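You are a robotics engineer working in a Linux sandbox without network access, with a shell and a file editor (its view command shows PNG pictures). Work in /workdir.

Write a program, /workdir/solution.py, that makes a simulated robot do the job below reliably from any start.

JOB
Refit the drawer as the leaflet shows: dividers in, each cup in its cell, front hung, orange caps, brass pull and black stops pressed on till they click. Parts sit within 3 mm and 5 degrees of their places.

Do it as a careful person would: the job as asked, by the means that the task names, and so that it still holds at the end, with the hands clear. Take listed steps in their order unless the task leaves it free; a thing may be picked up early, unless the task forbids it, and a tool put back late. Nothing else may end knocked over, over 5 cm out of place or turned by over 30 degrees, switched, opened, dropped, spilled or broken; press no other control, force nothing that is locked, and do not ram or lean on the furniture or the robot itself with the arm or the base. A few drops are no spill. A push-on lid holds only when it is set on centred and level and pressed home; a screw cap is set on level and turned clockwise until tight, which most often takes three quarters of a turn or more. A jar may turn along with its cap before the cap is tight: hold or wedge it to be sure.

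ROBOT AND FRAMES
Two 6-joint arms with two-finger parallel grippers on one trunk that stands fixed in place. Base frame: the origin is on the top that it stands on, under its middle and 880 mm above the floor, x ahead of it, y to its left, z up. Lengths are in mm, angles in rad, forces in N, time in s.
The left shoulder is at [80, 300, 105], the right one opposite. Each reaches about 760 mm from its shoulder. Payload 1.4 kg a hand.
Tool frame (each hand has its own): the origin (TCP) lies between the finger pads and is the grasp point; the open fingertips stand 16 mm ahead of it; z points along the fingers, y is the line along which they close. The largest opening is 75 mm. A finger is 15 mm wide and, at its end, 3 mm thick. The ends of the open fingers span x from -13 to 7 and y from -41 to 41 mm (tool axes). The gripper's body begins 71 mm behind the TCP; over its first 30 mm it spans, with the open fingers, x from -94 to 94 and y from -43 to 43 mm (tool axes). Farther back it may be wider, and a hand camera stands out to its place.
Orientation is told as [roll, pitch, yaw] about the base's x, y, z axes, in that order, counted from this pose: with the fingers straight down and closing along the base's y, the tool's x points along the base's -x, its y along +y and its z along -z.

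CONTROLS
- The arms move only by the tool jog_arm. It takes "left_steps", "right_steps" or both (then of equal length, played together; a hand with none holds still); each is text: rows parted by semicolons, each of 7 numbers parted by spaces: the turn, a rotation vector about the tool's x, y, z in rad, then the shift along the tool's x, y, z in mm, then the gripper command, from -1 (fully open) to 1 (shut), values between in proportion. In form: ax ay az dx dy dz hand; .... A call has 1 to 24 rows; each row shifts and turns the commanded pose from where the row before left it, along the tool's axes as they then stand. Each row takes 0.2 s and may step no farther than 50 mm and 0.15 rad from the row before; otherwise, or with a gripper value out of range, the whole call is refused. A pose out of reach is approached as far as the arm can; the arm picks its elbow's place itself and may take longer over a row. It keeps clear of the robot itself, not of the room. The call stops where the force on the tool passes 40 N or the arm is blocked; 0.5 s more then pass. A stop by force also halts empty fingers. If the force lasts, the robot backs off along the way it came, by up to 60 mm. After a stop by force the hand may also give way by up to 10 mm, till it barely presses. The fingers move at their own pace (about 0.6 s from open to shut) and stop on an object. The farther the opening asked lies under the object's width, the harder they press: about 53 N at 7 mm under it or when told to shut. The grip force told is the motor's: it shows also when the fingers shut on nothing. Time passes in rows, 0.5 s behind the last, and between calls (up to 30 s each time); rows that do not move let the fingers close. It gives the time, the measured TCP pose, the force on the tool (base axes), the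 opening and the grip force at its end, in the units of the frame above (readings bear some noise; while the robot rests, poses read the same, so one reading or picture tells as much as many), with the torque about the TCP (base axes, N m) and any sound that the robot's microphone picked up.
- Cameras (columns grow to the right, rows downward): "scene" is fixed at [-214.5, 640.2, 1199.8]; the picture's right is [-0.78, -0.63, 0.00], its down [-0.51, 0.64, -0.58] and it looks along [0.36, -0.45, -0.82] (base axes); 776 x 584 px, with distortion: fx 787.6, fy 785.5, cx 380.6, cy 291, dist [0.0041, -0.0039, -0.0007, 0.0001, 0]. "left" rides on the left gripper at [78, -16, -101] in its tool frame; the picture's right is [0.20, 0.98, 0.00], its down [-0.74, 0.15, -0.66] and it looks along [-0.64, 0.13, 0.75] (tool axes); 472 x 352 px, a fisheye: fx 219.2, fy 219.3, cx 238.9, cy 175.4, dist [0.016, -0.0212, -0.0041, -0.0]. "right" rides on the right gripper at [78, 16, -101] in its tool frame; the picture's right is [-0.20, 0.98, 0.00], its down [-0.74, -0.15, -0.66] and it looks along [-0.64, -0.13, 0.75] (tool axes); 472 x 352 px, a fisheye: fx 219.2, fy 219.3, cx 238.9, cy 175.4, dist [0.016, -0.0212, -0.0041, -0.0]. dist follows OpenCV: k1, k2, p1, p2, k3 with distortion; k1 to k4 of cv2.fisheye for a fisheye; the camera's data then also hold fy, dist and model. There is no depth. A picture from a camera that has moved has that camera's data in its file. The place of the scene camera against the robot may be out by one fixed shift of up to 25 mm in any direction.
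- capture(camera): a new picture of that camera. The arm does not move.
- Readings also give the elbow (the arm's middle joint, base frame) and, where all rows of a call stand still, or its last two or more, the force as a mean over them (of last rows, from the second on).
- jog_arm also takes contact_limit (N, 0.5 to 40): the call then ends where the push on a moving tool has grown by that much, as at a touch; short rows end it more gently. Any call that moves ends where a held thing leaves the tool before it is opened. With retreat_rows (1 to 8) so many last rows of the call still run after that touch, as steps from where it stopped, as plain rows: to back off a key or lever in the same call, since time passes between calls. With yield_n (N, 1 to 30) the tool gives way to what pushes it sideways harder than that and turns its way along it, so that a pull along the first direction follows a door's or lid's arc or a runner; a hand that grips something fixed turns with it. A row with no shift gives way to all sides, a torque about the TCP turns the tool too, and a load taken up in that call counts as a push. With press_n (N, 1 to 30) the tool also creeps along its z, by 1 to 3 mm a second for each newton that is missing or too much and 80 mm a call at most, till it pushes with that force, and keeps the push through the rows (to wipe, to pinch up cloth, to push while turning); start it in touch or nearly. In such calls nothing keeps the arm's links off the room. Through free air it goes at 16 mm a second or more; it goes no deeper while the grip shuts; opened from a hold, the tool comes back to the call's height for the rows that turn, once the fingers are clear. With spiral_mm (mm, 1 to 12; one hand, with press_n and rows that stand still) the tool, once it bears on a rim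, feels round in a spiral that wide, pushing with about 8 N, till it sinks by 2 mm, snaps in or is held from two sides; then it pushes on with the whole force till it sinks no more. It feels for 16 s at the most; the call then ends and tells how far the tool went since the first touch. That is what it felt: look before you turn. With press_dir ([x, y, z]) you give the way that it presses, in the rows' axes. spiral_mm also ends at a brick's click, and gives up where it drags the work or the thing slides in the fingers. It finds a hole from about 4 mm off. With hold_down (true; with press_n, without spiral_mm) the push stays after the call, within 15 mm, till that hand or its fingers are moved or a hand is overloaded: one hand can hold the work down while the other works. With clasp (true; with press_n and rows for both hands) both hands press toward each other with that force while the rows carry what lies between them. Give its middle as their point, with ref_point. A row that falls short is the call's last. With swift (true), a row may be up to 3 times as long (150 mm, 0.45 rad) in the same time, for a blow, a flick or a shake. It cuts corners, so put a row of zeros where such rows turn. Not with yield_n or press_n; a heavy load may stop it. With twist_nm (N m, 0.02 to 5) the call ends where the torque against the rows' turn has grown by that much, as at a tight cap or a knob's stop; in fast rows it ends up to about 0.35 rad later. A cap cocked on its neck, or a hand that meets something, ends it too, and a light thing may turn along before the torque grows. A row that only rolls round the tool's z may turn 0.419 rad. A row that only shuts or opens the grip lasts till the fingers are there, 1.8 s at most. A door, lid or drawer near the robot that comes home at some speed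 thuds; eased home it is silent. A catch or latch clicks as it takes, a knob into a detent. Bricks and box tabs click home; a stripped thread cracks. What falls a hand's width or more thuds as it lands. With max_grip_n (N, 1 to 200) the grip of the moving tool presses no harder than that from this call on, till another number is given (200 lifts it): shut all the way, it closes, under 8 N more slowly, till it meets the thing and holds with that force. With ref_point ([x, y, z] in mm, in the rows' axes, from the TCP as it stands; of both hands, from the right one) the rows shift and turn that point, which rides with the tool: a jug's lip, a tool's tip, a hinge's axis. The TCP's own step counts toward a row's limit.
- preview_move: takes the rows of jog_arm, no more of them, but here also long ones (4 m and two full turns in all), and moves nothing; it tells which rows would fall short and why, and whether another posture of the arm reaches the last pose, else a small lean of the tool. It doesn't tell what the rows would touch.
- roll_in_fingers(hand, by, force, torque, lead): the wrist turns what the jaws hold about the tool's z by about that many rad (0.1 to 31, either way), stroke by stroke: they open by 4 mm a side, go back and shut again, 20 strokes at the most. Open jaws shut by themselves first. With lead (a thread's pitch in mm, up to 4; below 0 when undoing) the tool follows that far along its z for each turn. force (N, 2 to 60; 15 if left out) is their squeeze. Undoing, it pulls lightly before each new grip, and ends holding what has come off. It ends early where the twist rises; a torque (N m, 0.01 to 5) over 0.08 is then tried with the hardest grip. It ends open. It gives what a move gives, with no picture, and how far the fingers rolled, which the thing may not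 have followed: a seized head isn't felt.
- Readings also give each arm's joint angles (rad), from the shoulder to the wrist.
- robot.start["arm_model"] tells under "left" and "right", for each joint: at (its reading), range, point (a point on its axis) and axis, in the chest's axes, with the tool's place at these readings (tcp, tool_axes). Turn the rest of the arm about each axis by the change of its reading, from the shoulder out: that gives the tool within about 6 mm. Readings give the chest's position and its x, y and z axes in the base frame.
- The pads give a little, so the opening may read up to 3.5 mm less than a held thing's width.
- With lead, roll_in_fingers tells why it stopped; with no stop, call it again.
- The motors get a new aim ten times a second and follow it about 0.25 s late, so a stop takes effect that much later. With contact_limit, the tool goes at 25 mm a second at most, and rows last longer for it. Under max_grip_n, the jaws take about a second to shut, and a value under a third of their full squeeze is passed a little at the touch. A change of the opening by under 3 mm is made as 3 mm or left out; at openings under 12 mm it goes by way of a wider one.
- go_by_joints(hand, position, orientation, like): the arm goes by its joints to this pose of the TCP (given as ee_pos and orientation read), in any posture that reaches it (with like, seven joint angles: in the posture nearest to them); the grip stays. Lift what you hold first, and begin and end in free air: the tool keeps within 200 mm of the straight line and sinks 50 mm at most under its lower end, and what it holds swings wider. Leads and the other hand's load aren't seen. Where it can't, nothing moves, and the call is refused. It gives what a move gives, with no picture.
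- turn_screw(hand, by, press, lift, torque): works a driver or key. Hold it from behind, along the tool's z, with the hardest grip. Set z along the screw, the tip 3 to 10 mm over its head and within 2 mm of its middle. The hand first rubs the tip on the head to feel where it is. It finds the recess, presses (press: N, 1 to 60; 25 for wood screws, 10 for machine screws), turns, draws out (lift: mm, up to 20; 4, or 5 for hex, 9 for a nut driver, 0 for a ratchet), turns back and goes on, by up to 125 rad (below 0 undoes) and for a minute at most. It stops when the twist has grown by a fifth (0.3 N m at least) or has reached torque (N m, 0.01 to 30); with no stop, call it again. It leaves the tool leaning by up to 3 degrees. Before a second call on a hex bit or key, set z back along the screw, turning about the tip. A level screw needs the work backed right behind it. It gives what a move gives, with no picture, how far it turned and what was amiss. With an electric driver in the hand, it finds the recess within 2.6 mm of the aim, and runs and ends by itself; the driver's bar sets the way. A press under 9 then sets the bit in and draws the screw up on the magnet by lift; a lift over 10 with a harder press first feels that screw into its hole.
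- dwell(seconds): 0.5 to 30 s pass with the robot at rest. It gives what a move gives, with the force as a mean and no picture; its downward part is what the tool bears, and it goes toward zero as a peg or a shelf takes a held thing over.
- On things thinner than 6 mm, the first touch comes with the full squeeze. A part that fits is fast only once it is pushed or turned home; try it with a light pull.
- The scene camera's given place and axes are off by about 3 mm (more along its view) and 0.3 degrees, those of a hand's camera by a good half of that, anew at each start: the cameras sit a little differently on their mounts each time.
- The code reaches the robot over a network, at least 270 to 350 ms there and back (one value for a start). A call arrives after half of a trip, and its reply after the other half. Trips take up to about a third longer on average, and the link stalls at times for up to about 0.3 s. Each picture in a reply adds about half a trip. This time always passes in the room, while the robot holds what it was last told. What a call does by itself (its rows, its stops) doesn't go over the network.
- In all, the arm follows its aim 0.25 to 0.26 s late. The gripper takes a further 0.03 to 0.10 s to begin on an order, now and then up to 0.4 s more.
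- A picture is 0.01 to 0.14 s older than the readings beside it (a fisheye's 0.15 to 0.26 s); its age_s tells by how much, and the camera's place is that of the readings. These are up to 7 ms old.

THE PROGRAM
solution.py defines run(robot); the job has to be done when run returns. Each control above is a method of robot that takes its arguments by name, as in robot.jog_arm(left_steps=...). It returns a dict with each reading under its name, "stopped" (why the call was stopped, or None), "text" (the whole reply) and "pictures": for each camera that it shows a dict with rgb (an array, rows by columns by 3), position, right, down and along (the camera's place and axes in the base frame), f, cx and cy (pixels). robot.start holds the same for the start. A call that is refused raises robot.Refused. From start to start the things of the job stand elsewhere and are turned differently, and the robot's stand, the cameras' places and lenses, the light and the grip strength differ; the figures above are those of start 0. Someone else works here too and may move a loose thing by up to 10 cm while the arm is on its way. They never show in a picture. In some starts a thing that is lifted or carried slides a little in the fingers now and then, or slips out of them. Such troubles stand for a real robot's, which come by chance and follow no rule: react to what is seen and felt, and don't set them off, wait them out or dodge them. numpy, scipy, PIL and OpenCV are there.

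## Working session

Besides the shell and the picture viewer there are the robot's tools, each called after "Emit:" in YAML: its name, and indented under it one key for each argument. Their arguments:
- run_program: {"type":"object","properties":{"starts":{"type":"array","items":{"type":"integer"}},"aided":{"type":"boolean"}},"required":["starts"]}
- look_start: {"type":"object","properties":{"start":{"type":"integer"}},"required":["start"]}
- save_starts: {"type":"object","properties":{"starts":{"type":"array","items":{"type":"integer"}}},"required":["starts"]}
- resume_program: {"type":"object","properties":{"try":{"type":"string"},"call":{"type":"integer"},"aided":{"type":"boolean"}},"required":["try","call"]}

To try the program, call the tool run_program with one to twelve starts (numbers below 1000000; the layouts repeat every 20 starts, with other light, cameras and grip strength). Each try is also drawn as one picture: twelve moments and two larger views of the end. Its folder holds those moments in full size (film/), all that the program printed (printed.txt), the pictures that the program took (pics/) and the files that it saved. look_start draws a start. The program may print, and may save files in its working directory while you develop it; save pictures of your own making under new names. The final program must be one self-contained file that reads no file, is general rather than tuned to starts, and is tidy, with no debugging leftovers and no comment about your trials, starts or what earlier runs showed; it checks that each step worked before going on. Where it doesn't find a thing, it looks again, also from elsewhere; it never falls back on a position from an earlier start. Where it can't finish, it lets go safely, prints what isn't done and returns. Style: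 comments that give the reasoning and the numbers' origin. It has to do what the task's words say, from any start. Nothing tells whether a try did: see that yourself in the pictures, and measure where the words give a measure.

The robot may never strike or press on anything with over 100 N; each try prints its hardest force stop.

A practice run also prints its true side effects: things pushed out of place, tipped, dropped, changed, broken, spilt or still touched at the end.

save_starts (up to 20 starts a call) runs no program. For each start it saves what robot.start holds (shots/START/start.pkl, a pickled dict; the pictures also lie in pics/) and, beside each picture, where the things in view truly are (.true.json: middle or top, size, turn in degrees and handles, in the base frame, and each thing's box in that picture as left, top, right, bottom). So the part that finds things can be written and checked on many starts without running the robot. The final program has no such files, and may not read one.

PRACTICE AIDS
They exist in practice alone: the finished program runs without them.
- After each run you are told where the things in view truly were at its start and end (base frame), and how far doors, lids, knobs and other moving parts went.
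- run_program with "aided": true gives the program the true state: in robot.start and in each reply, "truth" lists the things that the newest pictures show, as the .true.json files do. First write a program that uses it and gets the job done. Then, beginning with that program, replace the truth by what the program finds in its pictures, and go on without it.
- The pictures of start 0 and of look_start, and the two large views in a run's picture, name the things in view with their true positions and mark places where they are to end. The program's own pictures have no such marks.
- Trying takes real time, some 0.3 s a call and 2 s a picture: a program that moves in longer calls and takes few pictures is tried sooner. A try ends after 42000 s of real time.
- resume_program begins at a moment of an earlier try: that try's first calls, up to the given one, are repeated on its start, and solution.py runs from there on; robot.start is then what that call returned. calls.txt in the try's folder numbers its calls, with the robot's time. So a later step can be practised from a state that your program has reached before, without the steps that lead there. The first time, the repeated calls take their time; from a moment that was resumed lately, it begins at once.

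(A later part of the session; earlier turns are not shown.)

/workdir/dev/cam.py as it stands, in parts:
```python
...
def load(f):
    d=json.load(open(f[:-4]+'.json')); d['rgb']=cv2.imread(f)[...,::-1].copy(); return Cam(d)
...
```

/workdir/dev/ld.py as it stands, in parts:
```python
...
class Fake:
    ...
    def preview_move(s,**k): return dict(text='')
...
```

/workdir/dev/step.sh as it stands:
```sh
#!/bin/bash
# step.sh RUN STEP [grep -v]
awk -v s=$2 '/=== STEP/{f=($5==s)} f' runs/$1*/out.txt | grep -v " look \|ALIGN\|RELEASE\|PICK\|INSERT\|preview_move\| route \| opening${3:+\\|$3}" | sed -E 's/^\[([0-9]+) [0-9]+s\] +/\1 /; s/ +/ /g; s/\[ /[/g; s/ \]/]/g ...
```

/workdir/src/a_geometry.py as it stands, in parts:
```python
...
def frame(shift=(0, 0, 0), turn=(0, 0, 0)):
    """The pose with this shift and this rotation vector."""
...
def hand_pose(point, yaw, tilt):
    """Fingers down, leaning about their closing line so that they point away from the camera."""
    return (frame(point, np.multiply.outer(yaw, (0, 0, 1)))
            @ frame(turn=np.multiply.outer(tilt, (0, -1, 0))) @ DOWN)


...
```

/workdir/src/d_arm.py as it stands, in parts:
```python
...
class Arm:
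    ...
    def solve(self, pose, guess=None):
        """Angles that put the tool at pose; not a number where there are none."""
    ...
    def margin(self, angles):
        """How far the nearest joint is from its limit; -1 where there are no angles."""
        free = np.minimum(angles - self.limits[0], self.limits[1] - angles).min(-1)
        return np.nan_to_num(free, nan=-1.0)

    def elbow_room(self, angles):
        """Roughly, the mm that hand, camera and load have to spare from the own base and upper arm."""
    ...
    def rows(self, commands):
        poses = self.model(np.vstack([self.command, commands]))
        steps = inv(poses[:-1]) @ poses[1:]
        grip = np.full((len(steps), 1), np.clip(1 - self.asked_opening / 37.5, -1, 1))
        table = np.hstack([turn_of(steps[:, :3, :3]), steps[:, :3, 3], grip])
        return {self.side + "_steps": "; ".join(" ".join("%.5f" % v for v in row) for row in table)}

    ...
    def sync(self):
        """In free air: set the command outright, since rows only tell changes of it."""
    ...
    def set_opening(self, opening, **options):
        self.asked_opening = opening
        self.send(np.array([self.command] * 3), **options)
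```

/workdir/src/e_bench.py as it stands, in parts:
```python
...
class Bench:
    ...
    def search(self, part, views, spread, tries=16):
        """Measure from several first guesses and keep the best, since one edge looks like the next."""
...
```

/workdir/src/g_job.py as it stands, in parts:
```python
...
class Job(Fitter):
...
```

```bash
cd /workdir && cat src/c_vision.py; cat mk.py; cat dev/wrap.py
```

```text
# ---------------------------------------------------------------- pictures

def camera_pose(picture):
    pose = frame(picture["position"])
    u, _, vt = np.linalg.svd(np.array([picture["right"], picture["down"], picture["along"]]).T)
    pose[:3, :3] = u @ vt
    return pose


class Lens:
    """A hand camera's fisheye."""

    def __init__(self, picture):
        self.focal = np.array([picture["f"], picture["fy"]])
        self.centre = np.array([picture["cx"], picture["cy"]])
        self.dist = np.r_[np.asarray(picture["dist"])[::-1], 1]
        self.shape = picture["rgb"].shape[:2]

    def project(self, points):
        off_axis = norm(points[..., :2], axis=-1) + 1e-9
        angle = np.arctan2(off_axis, points[..., 2])
        bounded = np.minimum(angle, 1.2)            # the polynomial folds back farther out
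        scale = angle * np.polyval(self.dist, bounded ** 2) / off_axis
        return points[..., :2] * scale[..., None] * self.focal + self.centre

    def mask(self, hand, mount):
        """The pixels that show the room: inside the image circle and beside the own hand."""
        covered = np.zeros(self.shape, np.uint8)
        weights = np.linspace(0, 1, 5)[:, None, None, None]
        for corners in carry(inv(mount), hand.corners):
            filled = (corners[:, None] * weights + corners[None] * (1 - weights)).reshape(-1, 3)
            cv2.fillConvexPoly(covered, cv2.convexHull(self.project(filled).astype(np.int32)), 1)
        free = np.zeros(self.shape, np.uint8)
        cv2.circle(free, tuple(int(v) for v in self.centre), 228, 1, -1)
        free[:2] = free[-2:] = free[:, :2] = free[:, -2:] = 0
        return (free > 0) & (cv2.dilate(covered, np.ones((5, 5), np.uint8)) == 0)


class View:
    """A camera at a pose in the kit's frame, with or without a picture."""

    def __init__(self, lens, pose, mask, rgb=None):
        self.lens, self.pose, self.mask = lens, pose, mask
        if rgb is not None:
            # Logarithms make a contrast the same in light and shade; colour counts double,
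            # since shadows change it little.
            self.logs = np.log(rgb.astype(np.float32) + 12)
            self.tones = 2 * self.logs - self.logs.mean(2, keepdims=True)

    def pixels(self, points):
        return self.lens.project((points - self.pose[:3, 3]) @ self.pose[:3, :3])

    def shows(self, points, solids):
        """Which points are in the picture with nothing in front of them."""
        column, row = np.rint(self.pixels(points)).astype(int).T
        seen = self.mask[row.clip(0, self.mask.shape[0] - 1), column.clip(0, self.mask.shape[1] - 1)]
        seen[seen] = ~hidden(points[seen], self.pose[:3, 3], solids)
        return seen

    def detail(self, points):
        """How well it shows level edges at these points: best from 150 mm or less, straight above."""
        rays = self.pose[:3, 3] - points
        distance = norm(rays, axis=-1)
        return np.minimum(150 / distance, 1) * np.maximum(rays[..., 2], 0) / distance

    def visible_edges(self, things, solids):
        edges = np.concatenate([thing.edges(self.pose[:3, 3]) for thing in things])
        for share in (0.15, 0.85):
            edges = edges[self.shows(edges[:, 0] * share + edges[:, 1] * (1 - share), solids)]
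        return edges[norm(self.pixels(edges[:, 0]) - self.pixels(edges[:, 1]), axis=1) > 2]

    def slopes(self, edges, centre):
        """Per edge piece: pixels that it moves sideways for each mm and rad of a motion about
        centre, its normal in the picture, and a weight that grows with its length there."""
        along = self.pixels(edges[:, 1]) - self.pixels(edges[:, 0])
        length = norm(along, axis=1) + 1e-9
        normal = along[:, ::-1] * (-1, 1) / length[:, None]
        middle = edges.mean(1)
        moves = self.pixels(middle[:, None] + 0.01 * np.eye(3)) - self.pixels(middle)[:, None]
        slope = (moves * normal[:, None]).sum(2) / 0.01
        return np.hstack([slope, np.cross(middle - centre, slope)]), normal, np.minimum(length / 12, 1)

    def contrasts(self, edges, normal, reach, step):
        """Per edge piece: the contrast across it at offsets from -reach to reach pixels."""
        shares = np.linspace(0.12, 0.88, 7)[:, None]
        spots = self.pixels(edges[:, :1] * (1 - shares) + edges[:, 1:] * shares)
        offsets = np.arange(-reach - 1, reach + 1.01, step)
        grid = (spots[:, :, None] + offsets[:, None] * normal[:, None, None]).astype(np.float32)
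        if not len(edges):
            return np.zeros((0, len(offsets) - round(2 / step)))
        tones = cv2.remap(self.tones, grid.reshape(-1, len(offsets), 2), None, cv2.INTER_CUBIC,
                          borderMode=cv2.BORDER_REPLICATE).reshape(*grid.shape[:3], 3).mean(1)
        span = round(2 / step)
        return norm(tones[:, span:] - tones[:, :-span], axis=2) / np.sqrt(3)


PIXEL_NOISE = 0.5       # how well one edge piece is located, in pixels


def probe(sights, move, centre, reach, step):
    """Slopes, weights and contrasts of the edges of all sights (view, edges) after a motion."""
    found = []
    for view, edges in sights:
        edges = carry(move, edges)
        slopes, normal, weight = view.slopes(edges, centre)
        found.append((slopes, weight, view.contrasts(edges, normal, reach, step)))
    return [np.concatenate(column) for column in zip(*found)]


def rough_fit(sights, centre, spread):
    """Search the motions that the covariance spread allows, from blurred to sharp contrasts."""
    root = np.linalg.cholesky(spread)
    slopes = np.concatenate([view.slopes(edges, centre)[0] for view, edges in sights]) @ root
    blur = np.percentile(norm(slopes, axis=1), 80)
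    reach = int(np.clip(3 * blur + 10, 12, 45))
    _, weight, contrast = probe(sights, np.eye(4), centre, reach, 1.0)
    contrast = contrast / (contrast + 0.15)         # a faint edge counts nearly like a strong one
    slopes, rows = slopes.astype(np.float32), np.arange(len(slopes)) * (2 * reach + 1)
    tries, scatter = RNG.normal(size=(3000, 6)).astype(np.float32), 0.5
    for width in np.geomspace(np.clip(blur / 3, 1, 3), 0.7, 7):
        ridge = gaussian_filter1d(contrast, width, axis=1)
        ridge = (ridge - uniform_filter1d(ridge, 21, axis=1)) * weight[:, None] * width
        ridge[:, [0, -1]] = 0
        offsets = (tries @ slopes.T + (reach + 0.5)).astype(np.int32).clip(0, 2 * reach)
        score = ridge.ravel()[rows + offsets].sum(1) - 0.15 * (tries ** 2).sum(1)
        best = tries[np.argsort(-score)[:80]]
        noise = RNG.normal(size=(1600, 6)) * RNG.uniform(0.1, 1, (1600, 1)) * scatter
        tries = np.concatenate([best, np.repeat(best, 20, 0) + noise]).astype(np.float32)
        scatter *= 0.62
    return root @ best[0]


def register(sights, centre, spread):
    """Find the motion about centre that lays the edges on those in the pictures.

    Gives the motion (shift and turn), the information that the pictures hold about it, and for
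    each edge piece how surely it has found a partner, and the most that this could be.
    """
    count = sum(len(edges) for _, edges in sights)
    if count < 4:
        return np.zeros(6), np.zeros((6, 6)), np.zeros(count), np.zeros(count)
    step = rough_fit(sights, centre, spread)
    for widths in ((1.5, 1.2, 1.0), (0.8, 0.6, 0.6, 0.6)):
        slopes, weight, contrast = probe(sights, motion(step, centre), centre + step[:3], 5, 0.5)
        before, here, after = contrast[:, :-2], contrast[:, 1:-1], contrast[:, 2:]
        peak = (here > before) & (here >= after) & (here > 0.03)
        shift = 0.5 * (before - after) / np.minimum(before - 2 * here + after, -1e-9)
        place = (np.arange(1, contrast.shape[1] - 1) + np.where(peak, shift, 0)) * 0.5 - 5
        strength = np.where(peak, here / (here + 0.12), 0)
        rows, more = np.arange(len(slopes)), np.zeros(6)
        for width in widths:
            odds = strength * np.exp(-0.5 * ((place - (slopes @ more)[:, None]) / width) ** 2)
            partner = odds.argmax(1)
            trust = weight * odds[rows, partner] ** 2 / (odds.sum(1) + 1e-9)
            information = slopes.T @ (slopes * trust[:, None]) / PIXEL_NOISE ** 2
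            pull = slopes.T @ (trust * place[rows, partner]) / PIXEL_NOISE ** 2
            more = np.linalg.solve(information + inv(spread), pull - inv(spread) @ step)
        step = gap(frame(centre), frame(centre + step[:3] + more[:3], more[3:]) @ frame(turn=step[3:]))
    return step, information, trust, weight


def spread_of(shifts, turns, axes=np.eye(3)):
    """The covariance of a pose with these standard errors along and about the given axes."""
    both = np.kron(np.eye(2), axes)
    return both @ np.diag(np.r_[shifts, turns] ** 2) @ both.T



CELL = 1.5      # mm per cell of a map
MAP = np.stack(np.meshgrid(np.arange(384) * CELL - 280, np.arange(640) * CELL - 480, indexing="ij"), -1)


def edge_map(views, height):
    """The edges that the views show on a level plane; only those at that height add up.

    An edge is a complex number with twice its normal's angle, so that its sign doesn't matter.
    """
    points, total, weights = np.dstack([MAP, np.full(MAP.shape[:2], height)]), 0, 0.5
    for view in views:
        pixels = view.pixels(points).astype(np.float32)
        tones = cv2.GaussianBlur(cv2.remap(view.tones, pixels, None, cv2.INTER_LINEAR), (0, 0), 0.7)
        along_x, along_y = np.gradient(tones, axis=(0, 1))
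        edges = ((along_x + 1j * along_y) ** 2).mean(2)
        weight = view.detail(points) * cv2.remap(view.mask.astype(np.uint8), pixels, None, cv2.INTER_NEAREST)
        total, weights = total + weight * edges / (np.abs(edges) + 0.05 ** 2), weights + weight
    return total / weights


def matches(edges, outline, yaws, count):
    """The likeliest places (x, y, yaw) of an outline of level edge pieces on a map, with scores."""
    spectrum, scores = fft2(edges.astype(np.complex64)), []
    shares = np.linspace(0.05, 0.95, 10)[:, None, None]
    for yaw in yaws:
        turned = carry(upright(0, 0, 0, yaw), outline)
        along = (turned[:, 1] - turned[:, 0]) @ (1, 1j, 0)
        cells = np.rint((turned[:, 0] * shares + turned[:, 1] * (1 - shares)) / CELL).astype(int)
        stamp = np.zeros(edges.shape, np.complex64)
        np.add.at(stamp, (cells[..., 0], cells[..., 1]), np.tile(-along ** 2 / np.abs(along), (10, 1)))
        scores.append(ifft2(spectrum * fft2(stamp).conj()).real / (10 * np.abs(along).sum()))
    best = np.max(scores, 0)
    peaks = np.argwhere(best == maximum_filter(best, 9))
    peaks = peaks[np.argsort(-best[tuple(peaks.T)])[:count]]
    return [(*MAP[i, j], yaws[np.argmax([score[i, j] for score in scores])], best[i, j]) for i, j in peaks]


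def colour_at(points, views, solids):
    """The middling colour at some points, as logarithms: red and blue over green, brightness."""
    samples = [np.zeros((0, 3))]
    for view in views:
        column, row = np.rint(view.pixels(points[view.shows(points, solids)])).astype(int).T
        samples.append(view.logs[row, column])
    samples = np.concatenate(samples) @ np.array([(1, -1, 0), (0, -1, 1), (1 / 3, 1 / 3, 1 / 3)]).T
    return np.median(samples, 0) if len(samples) else np.full(3, np.nan)
# mk.py final | mk.py dev STEPS [resume_run step] [-v] [-xFILE]
import sys,glob,pickle,zlib,base64
a=[x for x in sys.argv[1:] if not x.startswith('-')]
src=''.join(open(f).read() for f in sorted(glob.glob('src/*.py')))
if a[0]=='dev':
    res=''
    if len(a)>2:
        st=pickle.load(open(glob.glob('runs/%s*/log.pkl'%a[2])[0],'rb'))['states'][int(a[3])]; print('resume at call',pickle.loads(st)['n']); res=base64.b64encode(zlib.compress(st)).decode()
    src+=open('dev/wrap.py').read()+'\nSTEPS=%s\nVERBOSE=%s\nRESUME=%r\n'%(a[1],'-v' in sys.argv,res)
    for x in sys.argv:
        if x.startswith('-x'): src+=open(x[2:]).read()
compile(src,'s','exec'); open('solution.py','w').write(src)


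# ======================================================== development only
import pickle, time, traceback, functools, base64, zlib
np.set_printoptions(precision=2, suppress=True, linewidth=200)
LOG = []; DEV = dict(n=0, clock=0.0, job=None, depth=0)
OUT = open('out.txt', 'w')
def say(*a): print('[%d %.0fs]' % (DEV['n'], DEV['clock']) + ' ' * DEV['depth'], *a, file=OUT, flush=True)
class Spy:
    def __init__(s, robot): s.r = robot; s.start = robot.start; s.Refused = robot.Refused
    def __getattr__(s, name):
        f = getattr(s.r, name)
        def g(**kw):
            DEV['n'] += 1
            try: r = f(**kw)
            except s.r.Refused as e: say('REFUSED', name, e); raise
            DEV['clock'] = r.get('clock', DEV['clock'])
            extra = [l for l in r['text'].split('\n') if not l.startswith(('clock', 'left_', 'right_', 'chest', 'left joints', 'right joints', 'truth', 'every row', 'stops so far'))]
            if name != 'capture' and (extra or r.get('stopped')): say('  <%s>' % name, r.get('stopped'), ' | '.join(extra)[:400])
            if name == 'capture':
                DEV['pic'] = r['pictures'][kw['camera']]; DEV['truth'] = r.get('truth')
            LOG.append(dict(k=name, n=DEV['n'], kw={k: v for k, v in kw.items() if 'steps' not in k}, side=[k for k in kw if 'steps' in k], r={k: v for k, v in r.items() if k not in ('pictures', 'text')}))
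            return r
        return g
def snapshot(job):
    return dict(parts=[(p.pose.copy(), p.known, p.found, p.placed) for p in job.parts], hands=[(a.hand.pose.copy(), a.hand_opening) for a in (job.left, job.right)], nfixed=len(job.fixed))
def hook(cls, name, after=None, before=None):
    if not hasattr(cls, name): return
    f = getattr(cls, name)
    @functools.wraps(f)
    def g(self, *a, **k):
        pre = before(self, *a, **k) if before else None
        DEV['depth'] += 1
        try: out = f(self, *a, **k)
        finally: DEV['depth'] -= 1
        if after: after(self, out, pre, *a, **k)
        return out
    setattr(cls, name, g)
MM = np.array([1, 1, 1, 1e3, 1e3, 1e3])
def showp(T): return '%s %s' % (np.round(T[:3, 3] + (297, 0, 0), 1), np.round(np.degrees(Rotation.from_matrix(T[:3, :3]).as_euler('xyz')), 1))
def a_locate(s, out, pre, *a): DEV.setdefault('fits', []).append(round(float(out[0]), 2)); DEV['info'] = out[2]
def a_look(s, view, pre, arm):
    say('look', arm.side[0], DEV['fits'][:3], len(DEV['fits']), 'innov', gap(pre, view.pose) * MM); DEV['fits'] = []
    view.n = DEV['n']
    LOG.append(dict(k='look', n=DEV['n'], side=arm.side, pose=view.pose.copy(), info=DEV['info'], located=view.located, angles=arm.angles, motors=arm.motors, command=arm.command, state=arm.state.copy(), load=arm.load and arm.load.name, world=snapshot(s),
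                    pic={k: v for k, v in DEV['pic'].items() if k != 'rgb'}, png=cv2.imencode('.jpg', DEV['pic']['rgb'], [1, 97, cv2.IMWRITE_JPEG_SAMPLING_FACTOR, cv2.IMWRITE_JPEG_SAMPLING_FACTOR_444])[1]))
def a_measure(s, fit, pre, part, views, spread, word='measure'):
    if DEV.get('quiet'): return
    say(word, part.name, len(views), 'fit %.2f' % fit, 'moved', gap(pre, part.pose) * MM, 'at', showp(part.pose))
    LOG.append(dict(k='measure', n=DEV['n'], part=s.parts.index(part), before=pre, after=part.pose.copy(), spread=spread, views=[v.n for v in views], fit=fit, world=snapshot(s)))
def a_follow(s, out, pre, path, speed, settle=3, push=0, free=True):
    LOG.append(dict(k='follow', n=DEV['n'], side=s.side, q0=pre[0], c0=pre[1], aim=np.array(path[-1]), q1=s.angles, m1=s.motors, c1=s.command, speed=speed, settle=settle, free=free, load=s.load and s.load.name))
    if VERBOSE or not free: say('follow', s.side[0], 'push %g' % np.max(push), 'err', np.round((s.angles - path[-1]) * 1e3).astype(int), 'xyz', np.round(gap(s.tool(path[-1]), s.tool()) * MM, 1), 'z %.1f' % (s.load or s.hand).pose[2, 3], 'Fz %.0f' % s.force[2])
hook(Bench, 'locate', a_locate); hook(Bench, 'look', a_look, lambda s, arm: arm.camera())
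hook(Bench, 'measure', a_measure, lambda s, part, *a: part.pose.copy())
hook(Arm, 'follow', a_follow, lambda s, *a, **k: (s.angles, s.command))
hook(Arm, 'set_opening', lambda s, o, p, w, **k: say('opening', s.side[0], w, '->', s.opening))
hook(Bench, 'route', lambda s, o, p, arm, goal: say('route', arm.side[0], 'to', showp(arm.tool(goal) @ DOWN), 'ok' if o is not None else 'NONE'))
hook(Fitter, 'choose_move', lambda s, o, p, part, *a: say('grip', o[0].side, part.name, 'pick', showp(part.pose @ o[1].taking @ DOWN), 'w', o[1].width, 'place', showp(o[2] @ o[1].pose @ DOWN), 'final' if o[3] else 'RELAY'))
hook(Bench, 'detect', lambda s, o, p, tw, *v: say('DETECT', tw[0].name, *[showp(t.pose) if t.found else None for t in tw]), lambda s, *a: DEV.update(quiet=True))
hook(Bench, 'detect', lambda *a: DEV.update(quiet=False))
def b_search(s, part, *a, **k): q = DEV.get('quiet'); DEV['quiet'] = True; return q, part.pose.copy()
def a_search(s, fit, pre, part, views, spread, *a):
    DEV['quiet'] = pre[0]; a_measure(s, fit, pre[1], part, views, spread, 'search')
hook(Bench, 'search', a_search, b_search)
hook(Job, 'read_plan', lambda s, *a: say('PLAN', {k: tuple(v.tolist()) for k, v in s.plan.items()}))
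hook(Job, 'find', None, lambda s, p: say('FIND', p.name))
hook(Bench, 'headroom', lambda s, o, p, arm, tool, least: o > least and say('headroom', least, '->', o))
hook(Fitter, 'note', None, lambda s, e: say('SETBACK', e))
hook(Fitter, 'lower', lambda s, o, p, arm, goal, *a, **k: say('SINK', o, 'offset', offset(arm.load, goal).mean(0), offset(arm.load, goal)[:, 2]))
hook(Fitter, 'seated', lambda s, o, p, part, goal: say('CHECK', 'yes' if o else 'NOT'))
for _n in ('insert', 'pick', 'align', 'release', 'stir', 'press', 'find', 'set_down'): hook(Fitter, _n, None, (lambda n: lambda s, *a, **k: say(n.upper(), *[x.name for x in a if isinstance(x, Part)]))(_n))
ARM_KEYS = ('state', 'spread', 'motors', 'play', 'leads', 'lead_spread', 'tie', 'ties', 'command', 'synced', 'asked_opening', 'seen_at', 'home', 'mount', 'rest', 'points', 'axes', 'screws', 'rest_tool', 'limits')
def save_state(job): return dict(arms=[{k: getattr(a, k) for k in ARM_KEYS} for a in (job.left, job.right)], parts=[(p.pose, p.known, p.found, p.placed, p.holders.pose if p.holders in job.fixed else None) for p in job.parts], plan=getattr(job, 'plan', None), n=DEV['n'])
def load_state(job, st):
    for a, d in zip((job.left, job.right), st['arms']):
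        a.__dict__.update(d); a.hand_opening = None; a.read(job.left.robot.start)
    for p, d in zip(job.parts, st['parts']):
        p.pose, p.known, p.found, p.placed, h = d
        if h is not None: p.holders.pose = h; job.fixed.append(p.holders)
    job.plan = st['plan']
    DEV['n'] = st['n']
def run(robot):
    t0 = time.time(); states = {}
    try:
        job = DEV['job'] = Job(Spy(robot)); LOG.append(dict(k='start', n=0, r=robot.start))
        if RESUME: load_state(job, pickle.loads(zlib.decompress(base64.b64decode(RESUME))))
        for i, step in enumerate(job.steps()):
            if i not in STEPS: continue
            states[i] = pickle.dumps(save_state(job)); say('=== STEP', i, 'real %.0f' % (time.time() - t0)); job.persist(*step)
            states[i + 1] = pickle.dumps(save_state(job))
        if i in STEPS: job.finish()
    except Exception:
        say(traceback.format_exc()); print('step', i, traceback.format_exc().strip().split('\n')[-1][:200])
    say('END real %.0f' % (time.time() - t0))
    pickle.dump(dict(log=LOG, states=states), open('log.pkl', 'wb'))
```

```bash
cd /workdir && cat runs/029_start89/printed.txt | head -20; tail -3 runs/029_start89/calls.txt; ls runs/029_start89/pics | head -30; for r in runs/029_start*; do echo $r $(grep -m1 "=== STEP 1 " $r/out.txt) $(tail -1 $r/out.txt); done; cat dev/ld.py dev/det.py
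```

```text
49 87.0 s capture
50 87.7 s preview_move
51 91.5 s jog_arm
000_left.json
000_left.png
000_right.json
000_right.png
000_scene.json
000_scene.png
006_left.json
006_left.png
010_left.json
010_left.png
014_left.json
014_left.png
018_left.json
018_left.png
022_left.json
022_left.png
027_left.json
027_left.png
031_left.json
031_left.png
040_right.json
040_right.png
043_right.json
043_right.png
047_right.json
047_right.png
051_right.json
051_right.png
055_right.json
055_right.png
runs/029_start86 [50 92s] === STEP 1 real 955 [912 1716s] END real 5011
runs/029_start87 [50 88s] === STEP 1 real 889 [1326 2065s] END real 5794
runs/029_start88 [50 92s] === STEP 1 real 929 [1716 3823s] END real 14411
runs/029_start89 [50 87s] route r to [ 299.6 -298.5 160.8] [ 0.3 -6.2 -0.2] ok
runs/029_start90 [51 91s] === STEP 1 real 974 [1025 1816s] END real 5133
runs/029_start91 [50 92s] === STEP 1 real 947 [1153 2195s] END real 6842
runs/029_start92 [51 92s] === STEP 1 real 969 [789 1667s] END real 4614
runs/029_start93 [51 96s] === STEP 1 real 946 [913 1765s] END real 5065
runs/029_start94 [50 90s] === STEP 1 real 940 [978 1868s] END real 5327
runs/029_start95 [50 91s] === STEP 1 real 946 [966 1822s] END real 5262
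runs/029_start96 [50 95s] === STEP 1 real 924 [781 1591s] END real 4350
runs/029_start97 [50 94s] === STEP 1 real 919 [970 1857s] END real 5547
# load sources + a run's log for offline work
import sys,pickle,time,glob
exec(''.join(open(f).read() for f in sorted(glob.glob('/workdir/src/*.py'))))
np.set_printoptions(precision=2,suppress=True,linewidth=190)
class Fake:
    class Refused(Exception): pass
    def preview_move(s,**k): return dict(text='')
def showp(T): return '%s %s' % (np.round(T[:3, 3] + (297, 0, 0), 1), np.round(np.degrees(Rotation.from_matrix(T[:3, :3]).as_euler('xyz')), 1))
MM=np.array([1,1,1,1e3,1e3,1e3])
class Run:
    def __init__(s,name):
        s.dir=glob.glob('/workdir/runs/%s*'%name)[0]; d=pickle.load(open(s.dir+'/log.pkl','rb')); s.log=d['log']; s.states=d['states']
        s.robot=Fake(); s.robot.start=s.log[0]['r']; s.job=Job(s.robot); s.looks={e['n']:e for e in s.log if e['k']=='look'}
        if s.states:
            for a,d in zip((s.job.left,s.job.right),pickle.loads(s.states[min(s.states)])['arms']): a.__dict__.update(d)
    def world(s,w):
        for p,d in zip(s.job.parts,w['parts']):
            if len(d)==4: p.pose,p.known,p.found,p.placed=d[0].copy(),*d[1:]
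        for a,(pose,o) in zip((s.job.left,s.job.right),w['hands']):
            a.opening=o; a.load=None; a.update_bodies(); a.hand.pose=pose.copy()
    def at(s,n):
        for e in s.looks.values():
            if e['n']<=n:
                a=getattr(s.job,e['side']); a.state=e['state']; a.angles=e['angles']; a.motors=e['motors']; a.command=e['command']; last=e
        s.world(last['world'])
    def view(s,n):
        e=s.looks[n]; a=getattr(s.job,e['side']); rgb=cv2.imdecode(e['png'],1)
        o=e['world']['hands'][e['side']=='right'][1]
        v=View(a.lens,e['pose'].copy(),a.lens.mask(make_hand(o),a.mount),rgb); v.arm=a; v.rgb=rgb; v.n=n; v.located=e['located']; return v
    def overlay(s,view,things,sc=2,dots=True,label=''):
        im=cv2.resize(view.rgb,None,fx=sc,fy=sc,interpolation=cv2.INTER_CUBIC)
        if dots:
          for th in things:
            for e in view.visible_edges([th],s.job.obstacles(view.arm)):
              for t in (.25,.75):
                u=(view.pixels(e[0]*t+e[1]*(1-t))+.5)*sc-.5; cv2.circle(im,tuple(np.round(u*16).astype(int)),10,(0,255,0) if isinstance(th,Part) else (0,255,255),-1,cv2.LINE_AA,4)
        im=np.ascontiguousarray(im[::-1,::-1]); return im
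def sheet(ims,cols,f='v/a.png',labels=None):
    ims=[np.ascontiguousarray(i) for i in ims]
    for i,l in zip(ims,labels or []): cv2.putText(i,str(l),(4,14),0,.5,(255,255,0),1)
    while len(ims)%cols: ims.append(ims[0]*0)
    cv2.imwrite('/workdir/'+f,np.vstack([np.hstack(ims[i:i+cols]) for i in range(0,len(ims),cols)])[...,::-1])
def crop(r,n,P,half=45,size=400,things=(),gain=1.3):
    """virtual pinhole view toward P (base frame), up = z"""
    v=r.view(n); P=np.array(P,float)-(297,0,0); eye=v.pose[:3,3]; w=(P-eye)/norm(P-eye); up=np.array([0,0,1.]) if abs(w[2])<.95 else np.array([1.,0,0])
    rt=np.cross(w,up); rt/=norm(rt); dn=np.cross(w,rt); g=(np.arange(size)-size/2+.5)/size*2*half
    pts=P+g[None,:,None]*rt+g[:,None,None]*dn; px=v.pixels(pts).astype(np.float32)
    im=cv2.remap(v.rgb,px,None,cv2.INTER_CUBIC); im=(255*np.clip(im/255.*gain,0,1)**.8).astype(np.uint8)
    def to(Q):
        d=Q-eye; d=d/(d@w)[...,None]*norm(P-eye); return (np.stack([d@rt,d@dn],-1)/half/2*size+size/2-.5)
    for th in things:
        for e in v.visible_edges([th],th.solids()):
            for t in (.15,.5,.85): cv2.circle(im,tuple(np.round(to(e[0]*t+e[1]*(1-t))*16).astype(int)),12,(0,255,255),-1,cv2.LINE_AA,4)
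    return im
def view_list(r):
    import re
    return [(int(m[1]),np.array(m[2].split(),float)+(0 if 1 else 0),m[3]) for m in re.finditer(r'\[(\d+) \d+s\] VIEW \[(.*?)\] (.*)',open(r.dir+'/printed.txt').read())]
def truth(dirname, which='start'):
    import json,re
    n=int(dirname.split('start')[-1])%20; out={}
    for f in glob.glob('/workdir/shots/%d/pics/*scene.true.json'%n):
        d=json.load(open(f))
        for t in (d if isinstance(d,list) else d.get('things',d)): out[t['name'],tuple(t['centre'])]=t
    T=[]
    for (name,c),t in out.items():
        nm={'sage drawer front panel':'front','brass edge pull':'brass pull','locking cap':'orange cap','rubber stop':'black stop'}.get(name,name.replace(' insert',''))
        if not any(w in nm for w in ('front','pull','cap','stop','divider',' cup')): continue
        yaw=np.radians(t['yaw']+(0 if 'divider' in nm else 90)); c=np.array(c)
        if nm=='front': c=c+(0,-17.5,0)
        T.append((nm,upright(c[0]-297,c[1],t['foot_top_z'][0],yaw)))
    return T
def spy_search(job):
    f=job.search
    def g(part,*a,**k):
        fit=f(part,*a,**k); job.spied.append((part.name,fit,part.pose.copy())); return fit
    job.search=g; job.spied=[]
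exec(open('/workdir/dev/ld.py').read())
for name in sys.argv[1:]:
    r=Run(name); job=r.job; views=[r.view(n) for n in list(r.looks)[:14]]; t=time.time()
    st=pickle.loads(r.states[1])['parts']; T=[d[0] for d in st]; T[0]=upright(43,-410.5,18,np.pi/2)
    for a in job.arms: a.hand.pose=frame((0,0,5000)); a.forearm.pose=frame((0,0,5000))
    line=''; spy_search(job)
    for nm in dict.fromkeys(p.name for p in job.parts):
        tw=[p for p in job.parts if p.name==nm]; job.detect(tw,views,BOARD+np.array(tw[0].stands))
        def err(p): return min(norm(e[:3])+abs(e[5])*20*(len(p.turns)<=2) for Q in T for tn in p.turns for e in [gap(Q@upright(0,0,0,tn),p.pose)])
        line+=' | %s %.1f f%.2f'%(nm.split()[0][:3],max(err(p) if p.found else 999 for p in tw),min([f for _,f,P in job.spied for p in tw if (P==p.pose).all()]+[9]))
    print(name[-2:],'%.0fs'%(time.time()-t),line,flush=True)
```

```bash
cd /workdir && free -m; nproc; python3 -c "import numpy;print(numpy.__version__)"; export OMP_NUM_THREADS=1; /usr/bin/time -v python3 dev/det.py 029_start88 2>&1 | egrep "Maximum res|\|" ; grep -A14 -m1 DETECT runs/029_start88/out.txt
```

```text
               total        used        free      shared  buff/cache   available
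Mem:            3984         324        3694          13         179        3660
Swap:              0           0           0
2
2.3.5
[50 92s]  DETECT front [ 340.3 -410.8   16.7] [-0.1  0.3 89.9]
[50 92s]  DETECT short divider [283.6 296.4  15.7] [-0.2  0.   0.1] [284.2 259.5  15.7] [-0.2  0.  -0. ] [284.1 223.   16.1] [-0.2  0.1  0.1] [344.7 369.8  15.8] [-0.   0.1  0.2]
[50 92s]  DETECT long divider [327.2 406.4  16.2] [ 0.2  0.  -0.2] [232.  333.3  15.7] [0.2 0.1 0. ]
[50 92s]  DETECT red cup [ 314.2 -308.8   15.6] [ 0.1  0.1 -0.3]
[50 92s]  DETECT blue cup [ 314.6 -227.    16.1] [ 0.   0.  -0.3]
[50 92s]  DETECT yellow cup [ 406.7 -244.    15.7] [-0.  -0.  -0.1]
[50 92s]  DETECT white cup [ 407.3 -326.1   15.8] [0.  0.  0.2]
[50 92s]  DETECT brass pull [ 182.8 -292.    22.4] [-0.  -0.  -0.2]
[50 92s]  DETECT orange cap [ 249.5 -212.9   16. ] [ 0.  0. -0.] [ 249.5 -259.    16.2] [-0.1  0.2  0. ]
[50 92s]  DETECT black stop [ 249.6 -306.1   16. ] [ 0.  0. -0.] [ 192.9 -212.8   16. ] [ 0.1 -0.  -0. ]
[50 92s] PLAN {'red': (0.0, 60.0), 'blue': (68.5, 0.0), 'yellow': (0.0, -60.0), 'white': (-68.5, 0.0)}
[50 92s] === STEP 1 real 929
[51 92s] grip left long divider pick [327.2 406.3  43.2] [  0.2 -14.9  -0.3] w 6 place [331.   0.  57.] [  0.  -14.9 -90. ] final
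[51 92s] PICK long divider
[52 124s]  opening l 26 -> 26.0
```

```bash
cd /workdir && W=170 bash dev/step.sh 029_start92 14 | head -90
```

```text
673 === STEP 14 real 3821
676 grip right pick [182.8 -293.6 39.1] [-0. -8.6 90.] w 40.4 place [169.2 -1.3 120.9] [0. -8.6 90.] final
680 <jog_arm> None right hand out of reach, approached as far as the arm can: row 2 (row 2: the arm would meet the robot's body; short by 4.0 mm and 0.017 rad)
680 SETBACK the right arm stopped: no reach
685 grip right pick [187.8 -293.6 39.1] [-0. -8.6 90.] w 40.4 place [169.2 -1.3 120.9] [0. -8.6 90.] final
690 search 1 fit 0.5 moved [0.1 0.2 -0.0] at [183. -292. 22.1] [-0. -0. 0.3]
691 <jog_arm> None right hand out of reach, approached as far as the arm can: row 9 (row 9: the arm would meet the robot's body; short by 4.0 mm and 0.0 rad)
691 SETBACK the right arm stopped: no reach
696 grip right pick [183. -292. 39.1] [-0. 0. 90.3] w 40.4 place [169.2 -0. 121.] [0. -0. 90.] final
701 search 1 fit 0.5 moved [-0.0 -0.0 -0.5] at [182.9 -292.1 21.6] [-0.2 0.1 -0.1]
702 <jog_arm> None right hand out of reach, approached as far as the arm can: row 1 (row 1: the arm would meet the robot's body; short by 14.0 mm and 0.052 rad)
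702 SETBACK the right arm stopped: no reach
707 grip right pick [193. -293.4 38.5] [0.1 -8.4 89.9] w 40.4 place [169.2 -1.3 120.9] [0. -8.6 90.] final
712 search 1 fit 0.5 moved [-0.1 0.3 0.0] at [182.8 -291.7 21.6] [-0.2 0.1 0.3]
713 <jog_arm> None right hand out of reach, approached as far as the arm can: row 2 (row 2: the arm would meet the robot's body; short by 3.0 mm and 0.017 rad)
713 SETBACK the right arm stopped: no reach
719 grip right pick [187.8 -291.7 38.6] [0.1 0.2 90.3] w 40.4 place [169.2 -0. 121.] [0. -0. 90.] final
723 <jog_arm> None right hand out of reach, approached as far as the arm can: row 1 (row 1: the arm would meet the robot's body; short by 4.0 mm and 0.017 rad)
723 SETBACK the right arm stopped: no reach
728 grip right pick [177.8 -293.1 38.6] [0.1 -8.4 90.3] w 40.4 place [169.2 -1.3 120.9] [0. -8.6 90.] final
730 SETBACK the right arm finds no clear way
731 grip right pick [182.8 -293. 38.5] [0.1 -8.4 90.3] w 40.4 place [169.2 -1.3 120.9] [0. -8.6 90.] final
736 search 1 fit 0.5 moved [0.1 -0.0 0.0] at [182.9 -291.8 21.7] [-0. 0. 0.2]
737 <jog_arm> None right hand out of reach, approached as far as the arm can: row 2 (row 2: the arm would meet the robot's body; short by 7.0 mm and 0.017 rad)
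737 SETBACK the right arm stopped: no reach
742 grip right pick [192.9 -291.8 38.6] [0. 0. 90.2] w 40.4 place [169.2 -0. 121.] [0. -0. 90.] final
746 <jog_arm> None right hand out of reach, approached as far as the arm can: row 1 (row 1: the arm would meet the robot's body; short by 5.0 mm and 0.017 rad)
746 SETBACK the right arm stopped: no reach
752 grip right pick [187.9 -293.1 38.5] [0. -8.6 90.2] w 40.4 place [169.2 -1.3 120.9] [0. -8.6 90.] final
757 search 1 fit 0.5 moved [-0.0 -0.2 0.5] at [182.9 -292. 22.2] [-0.1 0.2 0.3]
758 <jog_arm> None right hand out of reach, approached as far as the arm can: row 8 (row 8: the arm would meet the robot's body; short by 4.0 mm and 0.0 rad)
758 SETBACK the right arm stopped: no reach
763 grip right pick [177.9 -292. 39.2] [0.2 0.1 90.3] w 40.4 place [169.2 -0. 121.] [0. -0. 90.] final
767 <jog_arm> None right hand out of reach, approached as far as the arm can: row 1 (row 1: the arm would meet the robot's body; short by 5.0 mm and 0.035 rad)
767 SETBACK the right arm stopped: no reach
773 grip right pick [182.9 -292. 39.2] [0.2 0.1 90.3] w 40.4 place [169.2 -0. 121.] [0. -0. 90.] final
778 search 1 fit 0.5 moved [0.1 -0.0 -0.7] at [183. -292. 21.5] [-0. 0.5 0.2]
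779 <jog_arm> None right hand out of reach, approached as far as the arm can: row 2 (row 2: the arm would meet the robot's body; short by 8.0 mm and 0.017 rad)
779 SETBACK the right arm stopped: no reach
785 grip right pick [193.1 -293.3 38.3] [0.5 -8.6 90.1] w 40.4 place [169.2 -1.3 120.9] [0. -8.6 90.] final
789 <jog_arm> None right hand out of reach, approached as far as the arm can: row 2 (row 2: the arm would meet the robot's body; short by 4.0 mm and 0.017 rad)
789 SETBACK the right arm stopped: no reach
789 Traceback (most recent call last):
 File "solution.py", line 2049, in run
```

```bash
cd /workdir && for r in runs/02[2-9]_start*; do n=$(awk '/=== STEP 14/{f=1} /=== STEP 15/{f=0} f' $r/out.txt 2>/dev/null| grep -c "would meet"); m=$(grep -c "would meet" $r/out.txt); g=$(awk '/=== STEP 14/{f=1} /=== STEP 15/{f=0} f' $r/out.txt | grep " grip " | tail -1 | sed 's/.*pick//; s/place.*//'); echo "$(basename $r) $n $m $g"; done
```

```text
022_start0 0 0 
023_start54 2 75  [ 182.7 -293.5   39.5] [-0.1 -8.7 90.1] w 40.4 
023_start55 0 20 
023_start56 0 33 
023_start57 0 32 
023_start58 31 62  [ 182.4 -293.8   39.4] [ 0.  -8.5 89.9] w 40.4 
023_start59 0 8 
023_start60 0 34 
023_start61 0 25 
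024_start54 0 32 
024_start55 0 68 
024_start56 0 50 
024_start58 0 34 
024_start59 0 63 
025_start62 0 42  [ 182.9 -293.5   39.5] [-0.1 -8.6 89.9] w 40.4 
025_start63 1 32  [ 187.9 -292.5   38.2] [-0.2 -8.6 89.9] w 40.4 
025_start64 0 0 
025_start65 2 43  [ 187.5 -291.7   39. ] [-0.3 -8.1 89.5] w 40.4 
025_start66 0 37  [ 182.8 -293.4   39.4] [ 0.  -8.4 90.1] w 40.4 
025_start67 0 21  [ 182.7 -293.7   39.8] [ 0.1 -8.4 90.1] w 40.4 
025_start68 0 84  [ 182.4 -293.3   39.8] [ 0.1 -8.2 90.3] w 40.4 
025_start69 0 7 
025_start70 0 2 
025_start71 0 60  [ 183.1 -293.5   39.2] [ 0.  -8.4 90.2] w 40.4 
025_start72 4 42  [ 187.8 -291.2   37.9] [ 0.  -0.2 90.1] w 40.4 
025_start73 1 36  [ 182.6 -293.4   39.4] [-0.  -8.5 89.9] w 40.4 
026_start74 0 59  [ 182.5 -293.3   39.2] [-0.1 -8.5 90. ] w 40.4 
026_start75 0 87  [ 182.6 -293.1   39.2] [ 0.1 -8.5 90.3] w 40.4 
026_start76 0 53  [ 182.6 -292.6   39.3] [-0.1 -8.4 90.4] w 40.4 
026_start77 1 49  [ 187.5 -293.6   38.9] [-0.  -8.6 89.9] w 40.4 
026_start78 0 2 
026_start79 1 44  [ 182.7 -293.4   39.3] [ 0.  -8.5 90.6] w 40.4 
026_start80 1 51  [ 187.5 -293.6   39.2] [-0.  -8.9 89.8] w 40.4 
026_start81 0 50  [ 182.9 -293.5   39.1] [-0.1 -8.4 90. ] w 40.4 
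026_start82 0 0 
026_start83 0 66  [ 188.8 -292.7   39.1] [-0.  -8.6 90. ] w 40.4 
026_start84 0 37  [ 183.9 -292.3   38.2] [ 0.1 -8.  89.6] w 40.4 
026_start85 0 0 
027_start76 0 52 
027_start77 0 81 
028_start76 0 47 
028_start77 0 43 
029_start86 0 103  [ 182.7 -293.1   39.2] [-0.  -8.6 89.9] w 40.4 
029_start87 1 287  [ 182.9 -293.5   39.3] [-0.  -8.6 90.3] w 40.4 
029_start88 0 92 
029_start89 0 0 
029_start90 0 141  [ 182.3 -292.9   39.5] [ 0.  -8.6 90.2] w 40.4 
029_start91 7 131  [ 187.8 -292.8   38.3] [ 0.  -8.4 90.1] w 40.4 
029_start92 16 64  [ 193.1 -293.3   38.3] [ 0.5 -8.6 90.1] w 40.4 
029_start93 0 99  [ 182.8 -293.3   39.3] [-0.  -8.6 90.4] w 40.4 
029_start94 1 116  [ 182.4 -293.3   39.4] [-0.  -8.6 90. ] w 40.4 
029_start95 1 124  [ 187.5 -293.3   39.2] [-0.1 -8.4 89.5] w 40.4 
029_start96 0 0 
029_start97 1 114  [ 188.2 -292.1   38.7] [ 0.1 -8.4 89.7] w 40.4 
```

```bash
cd /workdir && python3 - <<'E'
import pickle,numpy as np
np.set_printoptions(precision=3,suppress=True,linewidth=200)
for s in (86,87,90,91,92,93,94,95,96,97):
    d=pickle.load(open('runs/029_start%d/log.pkl'%s,'rb')); k=max(k for k in d['states'] if k<=14); st=pickle.loads(d['states'][k])['arms'][1]
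    print(s,st['state'][:6],st['state'][6:12],st['state'][12:18], st['points'][0])
print(d['log'][0]['r']['arm_model']['right'])
E
```

```text
86 [-294.998   -6.504   -0.132   -0.003   -0.008   -0.008] [-0.001 -0.001  0.005 -0.01  -0.038  0.034] [ 0.    -0.002 -0.    -0.003 -0.004  0.   ] [  60.  -300.    64.3]
87 [-294.889   -0.566    1.288   -0.      -0.02     0.002] [ 0.     0.014 -0.     0.003  0.005  0.036] [ 0.    -0.002 -0.    -0.001 -0.001  0.   ] [  59.9 -300.2   64.2]
90 [-300.41    -1.26     1.499   -0.001   -0.018   -0.003] [-0.     0.011 -0.003 -0.019 -0.005  0.023] [ 0.    -0.002  0.    -0.002 -0.005 -0.   ] [  59.9 -300.2   64.2]
91 [-298.139    0.162    2.227    0.001   -0.021   -0.001] [ 0.002  0.014 -0.004 -0.01  -0.002 -0.027] [ 0.    -0.003  0.001 -0.005 -0.005 -0.   ] [  60.  -300.    63.9]
92 [-282.654    2.324   -2.689    0.      -0.015   -0.003] [-0.001  0.006 -0.002  0.055 -0.008 -0.068] [ 0.    -0.001 -0.001 -0.001 -0.003 -0.001] [  60.  -300.1   64.1]
93 [-303.081    3.149    0.561   -0.001   -0.016    0.006] [-0.003  0.008 -0.007 -0.015  0.018  0.001] [ 0.    -0.001 -0.002 -0.    -0.004  0.   ] [  60.1 -300.1   64.2]
94 [-301.931    4.178    3.891   -0.      -0.021    0.011] [-0.003  0.011  0.006 -0.021  0.028  0.003] [ 0.    -0.002  0.001 -0.002 -0.003  0.   ] [  60.1 -300.1   64.1]
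95 [-290.868   -2.63    -0.597    0.001   -0.009    0.001] [-0.001  0.006 -0.007  0.031 -0.009  0.028] [ 0.    -0.002  0.    -0.003 -0.007 -0.   ] [  59.9 -300.    64.3]
96 [-292.171   -5.523    2.02    -0.003   -0.017   -0.007] [ 0.001  0.012  0.004  0.004 -0.018  0.068] [ 0.    -0.002 -0.001  0.001 -0.004 -0.   ] [  59.9 -300.1   64.1]
97 [-288.323    4.606   -0.719    0.002   -0.017    0.009] [-0.002  0.007  0.004  0.043  0.026 -0.01 ] [ 0.    -0.002  0.    -0.003 -0.005 -0.001] [  60.  -299.9   64. ]
{'at': [0.00785, 0.44331, 0.0, 1.28509, 1.42349, 1.56155, 0.01414], 'range': [[-2.58309, 3.01942], [-1.53589, 2.05949], [0.0, 0.0], [0.03491, 3.05433], [-1.53589, 1.53589], [0.03491, 3.10669], [-2.05949, 2.05949]], 'point': [[60.0, -300.0, -40.9], [80.0, -299.8, 0.0], [80.0, -299.8, 0.0], [193.2, -298.9, 238.5], [444.6, -297.0, 259.3], [483.3, -296.7, 184.9], [443.5, -296.7, 150.0]], 'axis': [[0.0, 0.0, 1.0], [-0.0078, 1.0, 0.0], [0.0, 0.0, 0.0], [-0.0078, 1.0, 0.0], [-0.0078, 1.0, 0.0], [-0.9999, -0.0078, 0.0103], [-0.0104, 0.0092, -0.9999]], 'slides': [False, False, False, False, False, False, False], 'tcp': [398.1, -295.2, 19.5], 'tool_axes': [[-0.9999, 0.0063, 0.0104], [0.0064, 0.9999, 0.0092], [-0.0104, 0.0092, -0.9999]]}
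```

```bash
cd /workdir && cat > dev/x_probe.py <<'E'

def run(robot):
    import re
    job = Job(robot); arm = job.right; arm.state[0] = -297
    arm.sync()
    for opening in (60, 20):
      arm.set_opening(opening)
      for yaw in (np.pi/2, -np.pi/2):
        for cant in (0, 0.1, 0.2):
            line = ''
            for lean in (-0.6, -0.45, -0.3, -0.15, 0, 0.15, 0.3, 0.45, 0.6, 0.85):
                xs = np.arange(215, 135, -4.)
                def pose(x, z=30): return frame((x-297, -292, z), (0, cant, 0)) @ hand_pose((0, 0, 0), yaw, lean) @ frame((0, 0, -9))
                path = arm.solve(np.array([pose(260, 120), pose(240, 60)] + [pose(x) for x in xs]))
                ok = np.logical_and.accumulate(arm.margin(path) > 0)
                if not ok[3]: line += '  ---  '; continue
                path = path[ok]
                try: t = robot.preview_move(**arm.rows(path))['text']
                except robot.Refused as e: line += ' REF '; continue
                m = re.search(r'row[s]? (\d+)', t) if 'fall short' in t else None
                if lean == 0.15 and cant == 0 and opening == 60: print(t[:400])
                line += ' %3d%s%3d' % (xs[int(m[1]) - 3] if m else xs[len(path) - 3], 'b' if m and 'body' in t else 'j', arm.elbow_room(path[int(m[1]) - 1 if m else -1]))
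            print(opening, '%.1f %.1f' % (yaw, cant), line)
E
python3 mk.py dev 'range(1)' -xdev/x_probe.py
```

```text
(no output)
```

Emit:
run_program:
  starts: [92]

```text
start 92: the program ran to its end; ended at 26 s after 69 calls; force stops 0; side effects: none; picture: runs/030_start92/film.png
truly, at the start (base frame, mm): long divider middle [330.0, 408.0, 34.0], turned 0.0 degrees; long divider middle [330.0, 371.0, 34.0], turned 0.0 degrees; short divider middle [285.0, 334.0, 34.0], turned 0.0 degrees; short divider middle [285.0, 297.0, 34.0], turned 0.0 degrees; short divider middle [285.0, 260.0, 34.0], turned 0.0 degrees; short divider middle [285.0, 223.0, 34.0], turned 0.0 degrees; sage drawer front panel middle [340.0, -393.0, 62.0], turned 0.0 degrees; red insert cup middle [315.0, -309.0, 42.0], turned -90.0 degrees; blue insert cup middle [315.0, -227.0, 42.0], turned -90.0 degrees; yellow insert cup middle [407.0, -244.0, 42.0], turned -90.0 degrees; white insert cup middle [407.0, -326.0, 42.0], turned -90.0 degrees; brass edge pull middle [183.0, -292.0, 30.0], turned -90.0 degrees; locking cap middle [250.0, -213.0, 24.0], turned -90.0 degrees; rubber stop middle [250.0, -306.0, 23.0], turned -90.0 degrees; locking cap middle [250.0, -259.0, 24.0], turned -90.0 degrees; rubber stop middle [193.0, -213.0, 23.0], turned -90.0 degrees
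truly, at the end (base frame, mm): long divider middle [330.0, 408.0, 34.0], turned 0.0 degrees; long divider middle [330.0, 371.0, 34.0], turned 0.0 degrees; short divider middle [285.0, 334.0, 34.0], turned 0.0 degrees; short divider middle [285.0, 297.0, 34.0], turned 0.0 degrees; short divider middle [285.0, 260.0, 34.0], turned 0.0 degrees; short divider middle [285.0, 223.0, 34.0], turned 0.0 degrees; sage drawer front panel middle [340.0, -393.0, 62.0], turned 0.0 degrees; red insert cup middle [315.0, -309.0, 42.0], turned -90.0 degrees; blue insert cup middle [315.0, -227.0, 42.0], turned -90.0 degrees; yellow insert cup middle [407.0, -244.0, 42.0], turned -90.0 degrees; white insert cup middle [407.0, -326.0, 42.0], turned -90.0 degrees; brass edge pull middle [183.0, -292.0, 30.0], turned -90.0 degrees; locking cap middle [250.0, -213.0, 24.0], turned -90.0 degrees; rubber stop middle [250.0, -306.0, 23.0], turned -90.0 degrees; locking cap middle [250.0, -259.0, 24.0], turned -90.0 degrees; rubber stop middle [193.0, -213.0, 23.0], turned -90.0 degrees
right hand would fall short: row 12, 13, 14, 15, 16, 17, 18, 19, 20, 21, 22 (row 12: the arm would meet the robot's body; short by 6.0 mm and 0.0 rad; no clear posture reaches the last pose from here)
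60 1.6 0.0  159b-12 167b-10 171b-10 175b-10 179b -8 179b -9  ---    ---    ---    ---  
60 1.6 0.1  155b -8 163b -5 167b -5 167b -8 171b -6 171b -7  ---    ---    ---    ---  
60 1.6 0.2   ---    ---   159b -4 163b -2 163b -4 163b -5  ---    ---    ---    ---  
right hand would fall short: row 12, 13, 14, 15, 16, 17, 18, 19, 20, 21, 22 (row 12: the arm would meet the robot's body; short by 7.0 mm and 0.0 rad; no clear posture reaches the last pose from here)
60 -1.6 0.0  167b-12 171b-12 175b-11 179b -8 179b -8 179b -7  ---    ---    ---    ---  
60 -1.6 0.1  163b -8 167b -7 171b -5 171b -6 171b -6 171b -5  ---    ---    ---    ---  
60 -1.6 0.2   ---   159b -6 163b -4 163b -4 163b -4 163b -3  ---    ---    ---    ---  
20 1.6 0.0  139b-27 147b-26 151b-28 155b-28 159b-26 159b-27  ---    ---    ---    ---  
20 1.6 0.1  139j-21 139b-25 143b-26 147b-26 151b-24 151b-25  ---    ---    ---    ---  
20 1.6 0.2   ---    ---   139b-21 139b-24 143b-22 143b-23  ---    ---    ---    ---  
20 -1.6 0.0  151b-26 159b-23 163b-21 163b-23 167b-19 167b-18  ---    ---    ---    ---  
20 -1.6 0.1  147b-22 151b-21 155b-20 155b-21 155b-20 155b-19  ---    ---    ---    ---  
20 -1.6 0.2   ---   143b-21 143b-22 147b-19 147b-19 147b-17  ---    ---    ---    ---
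```

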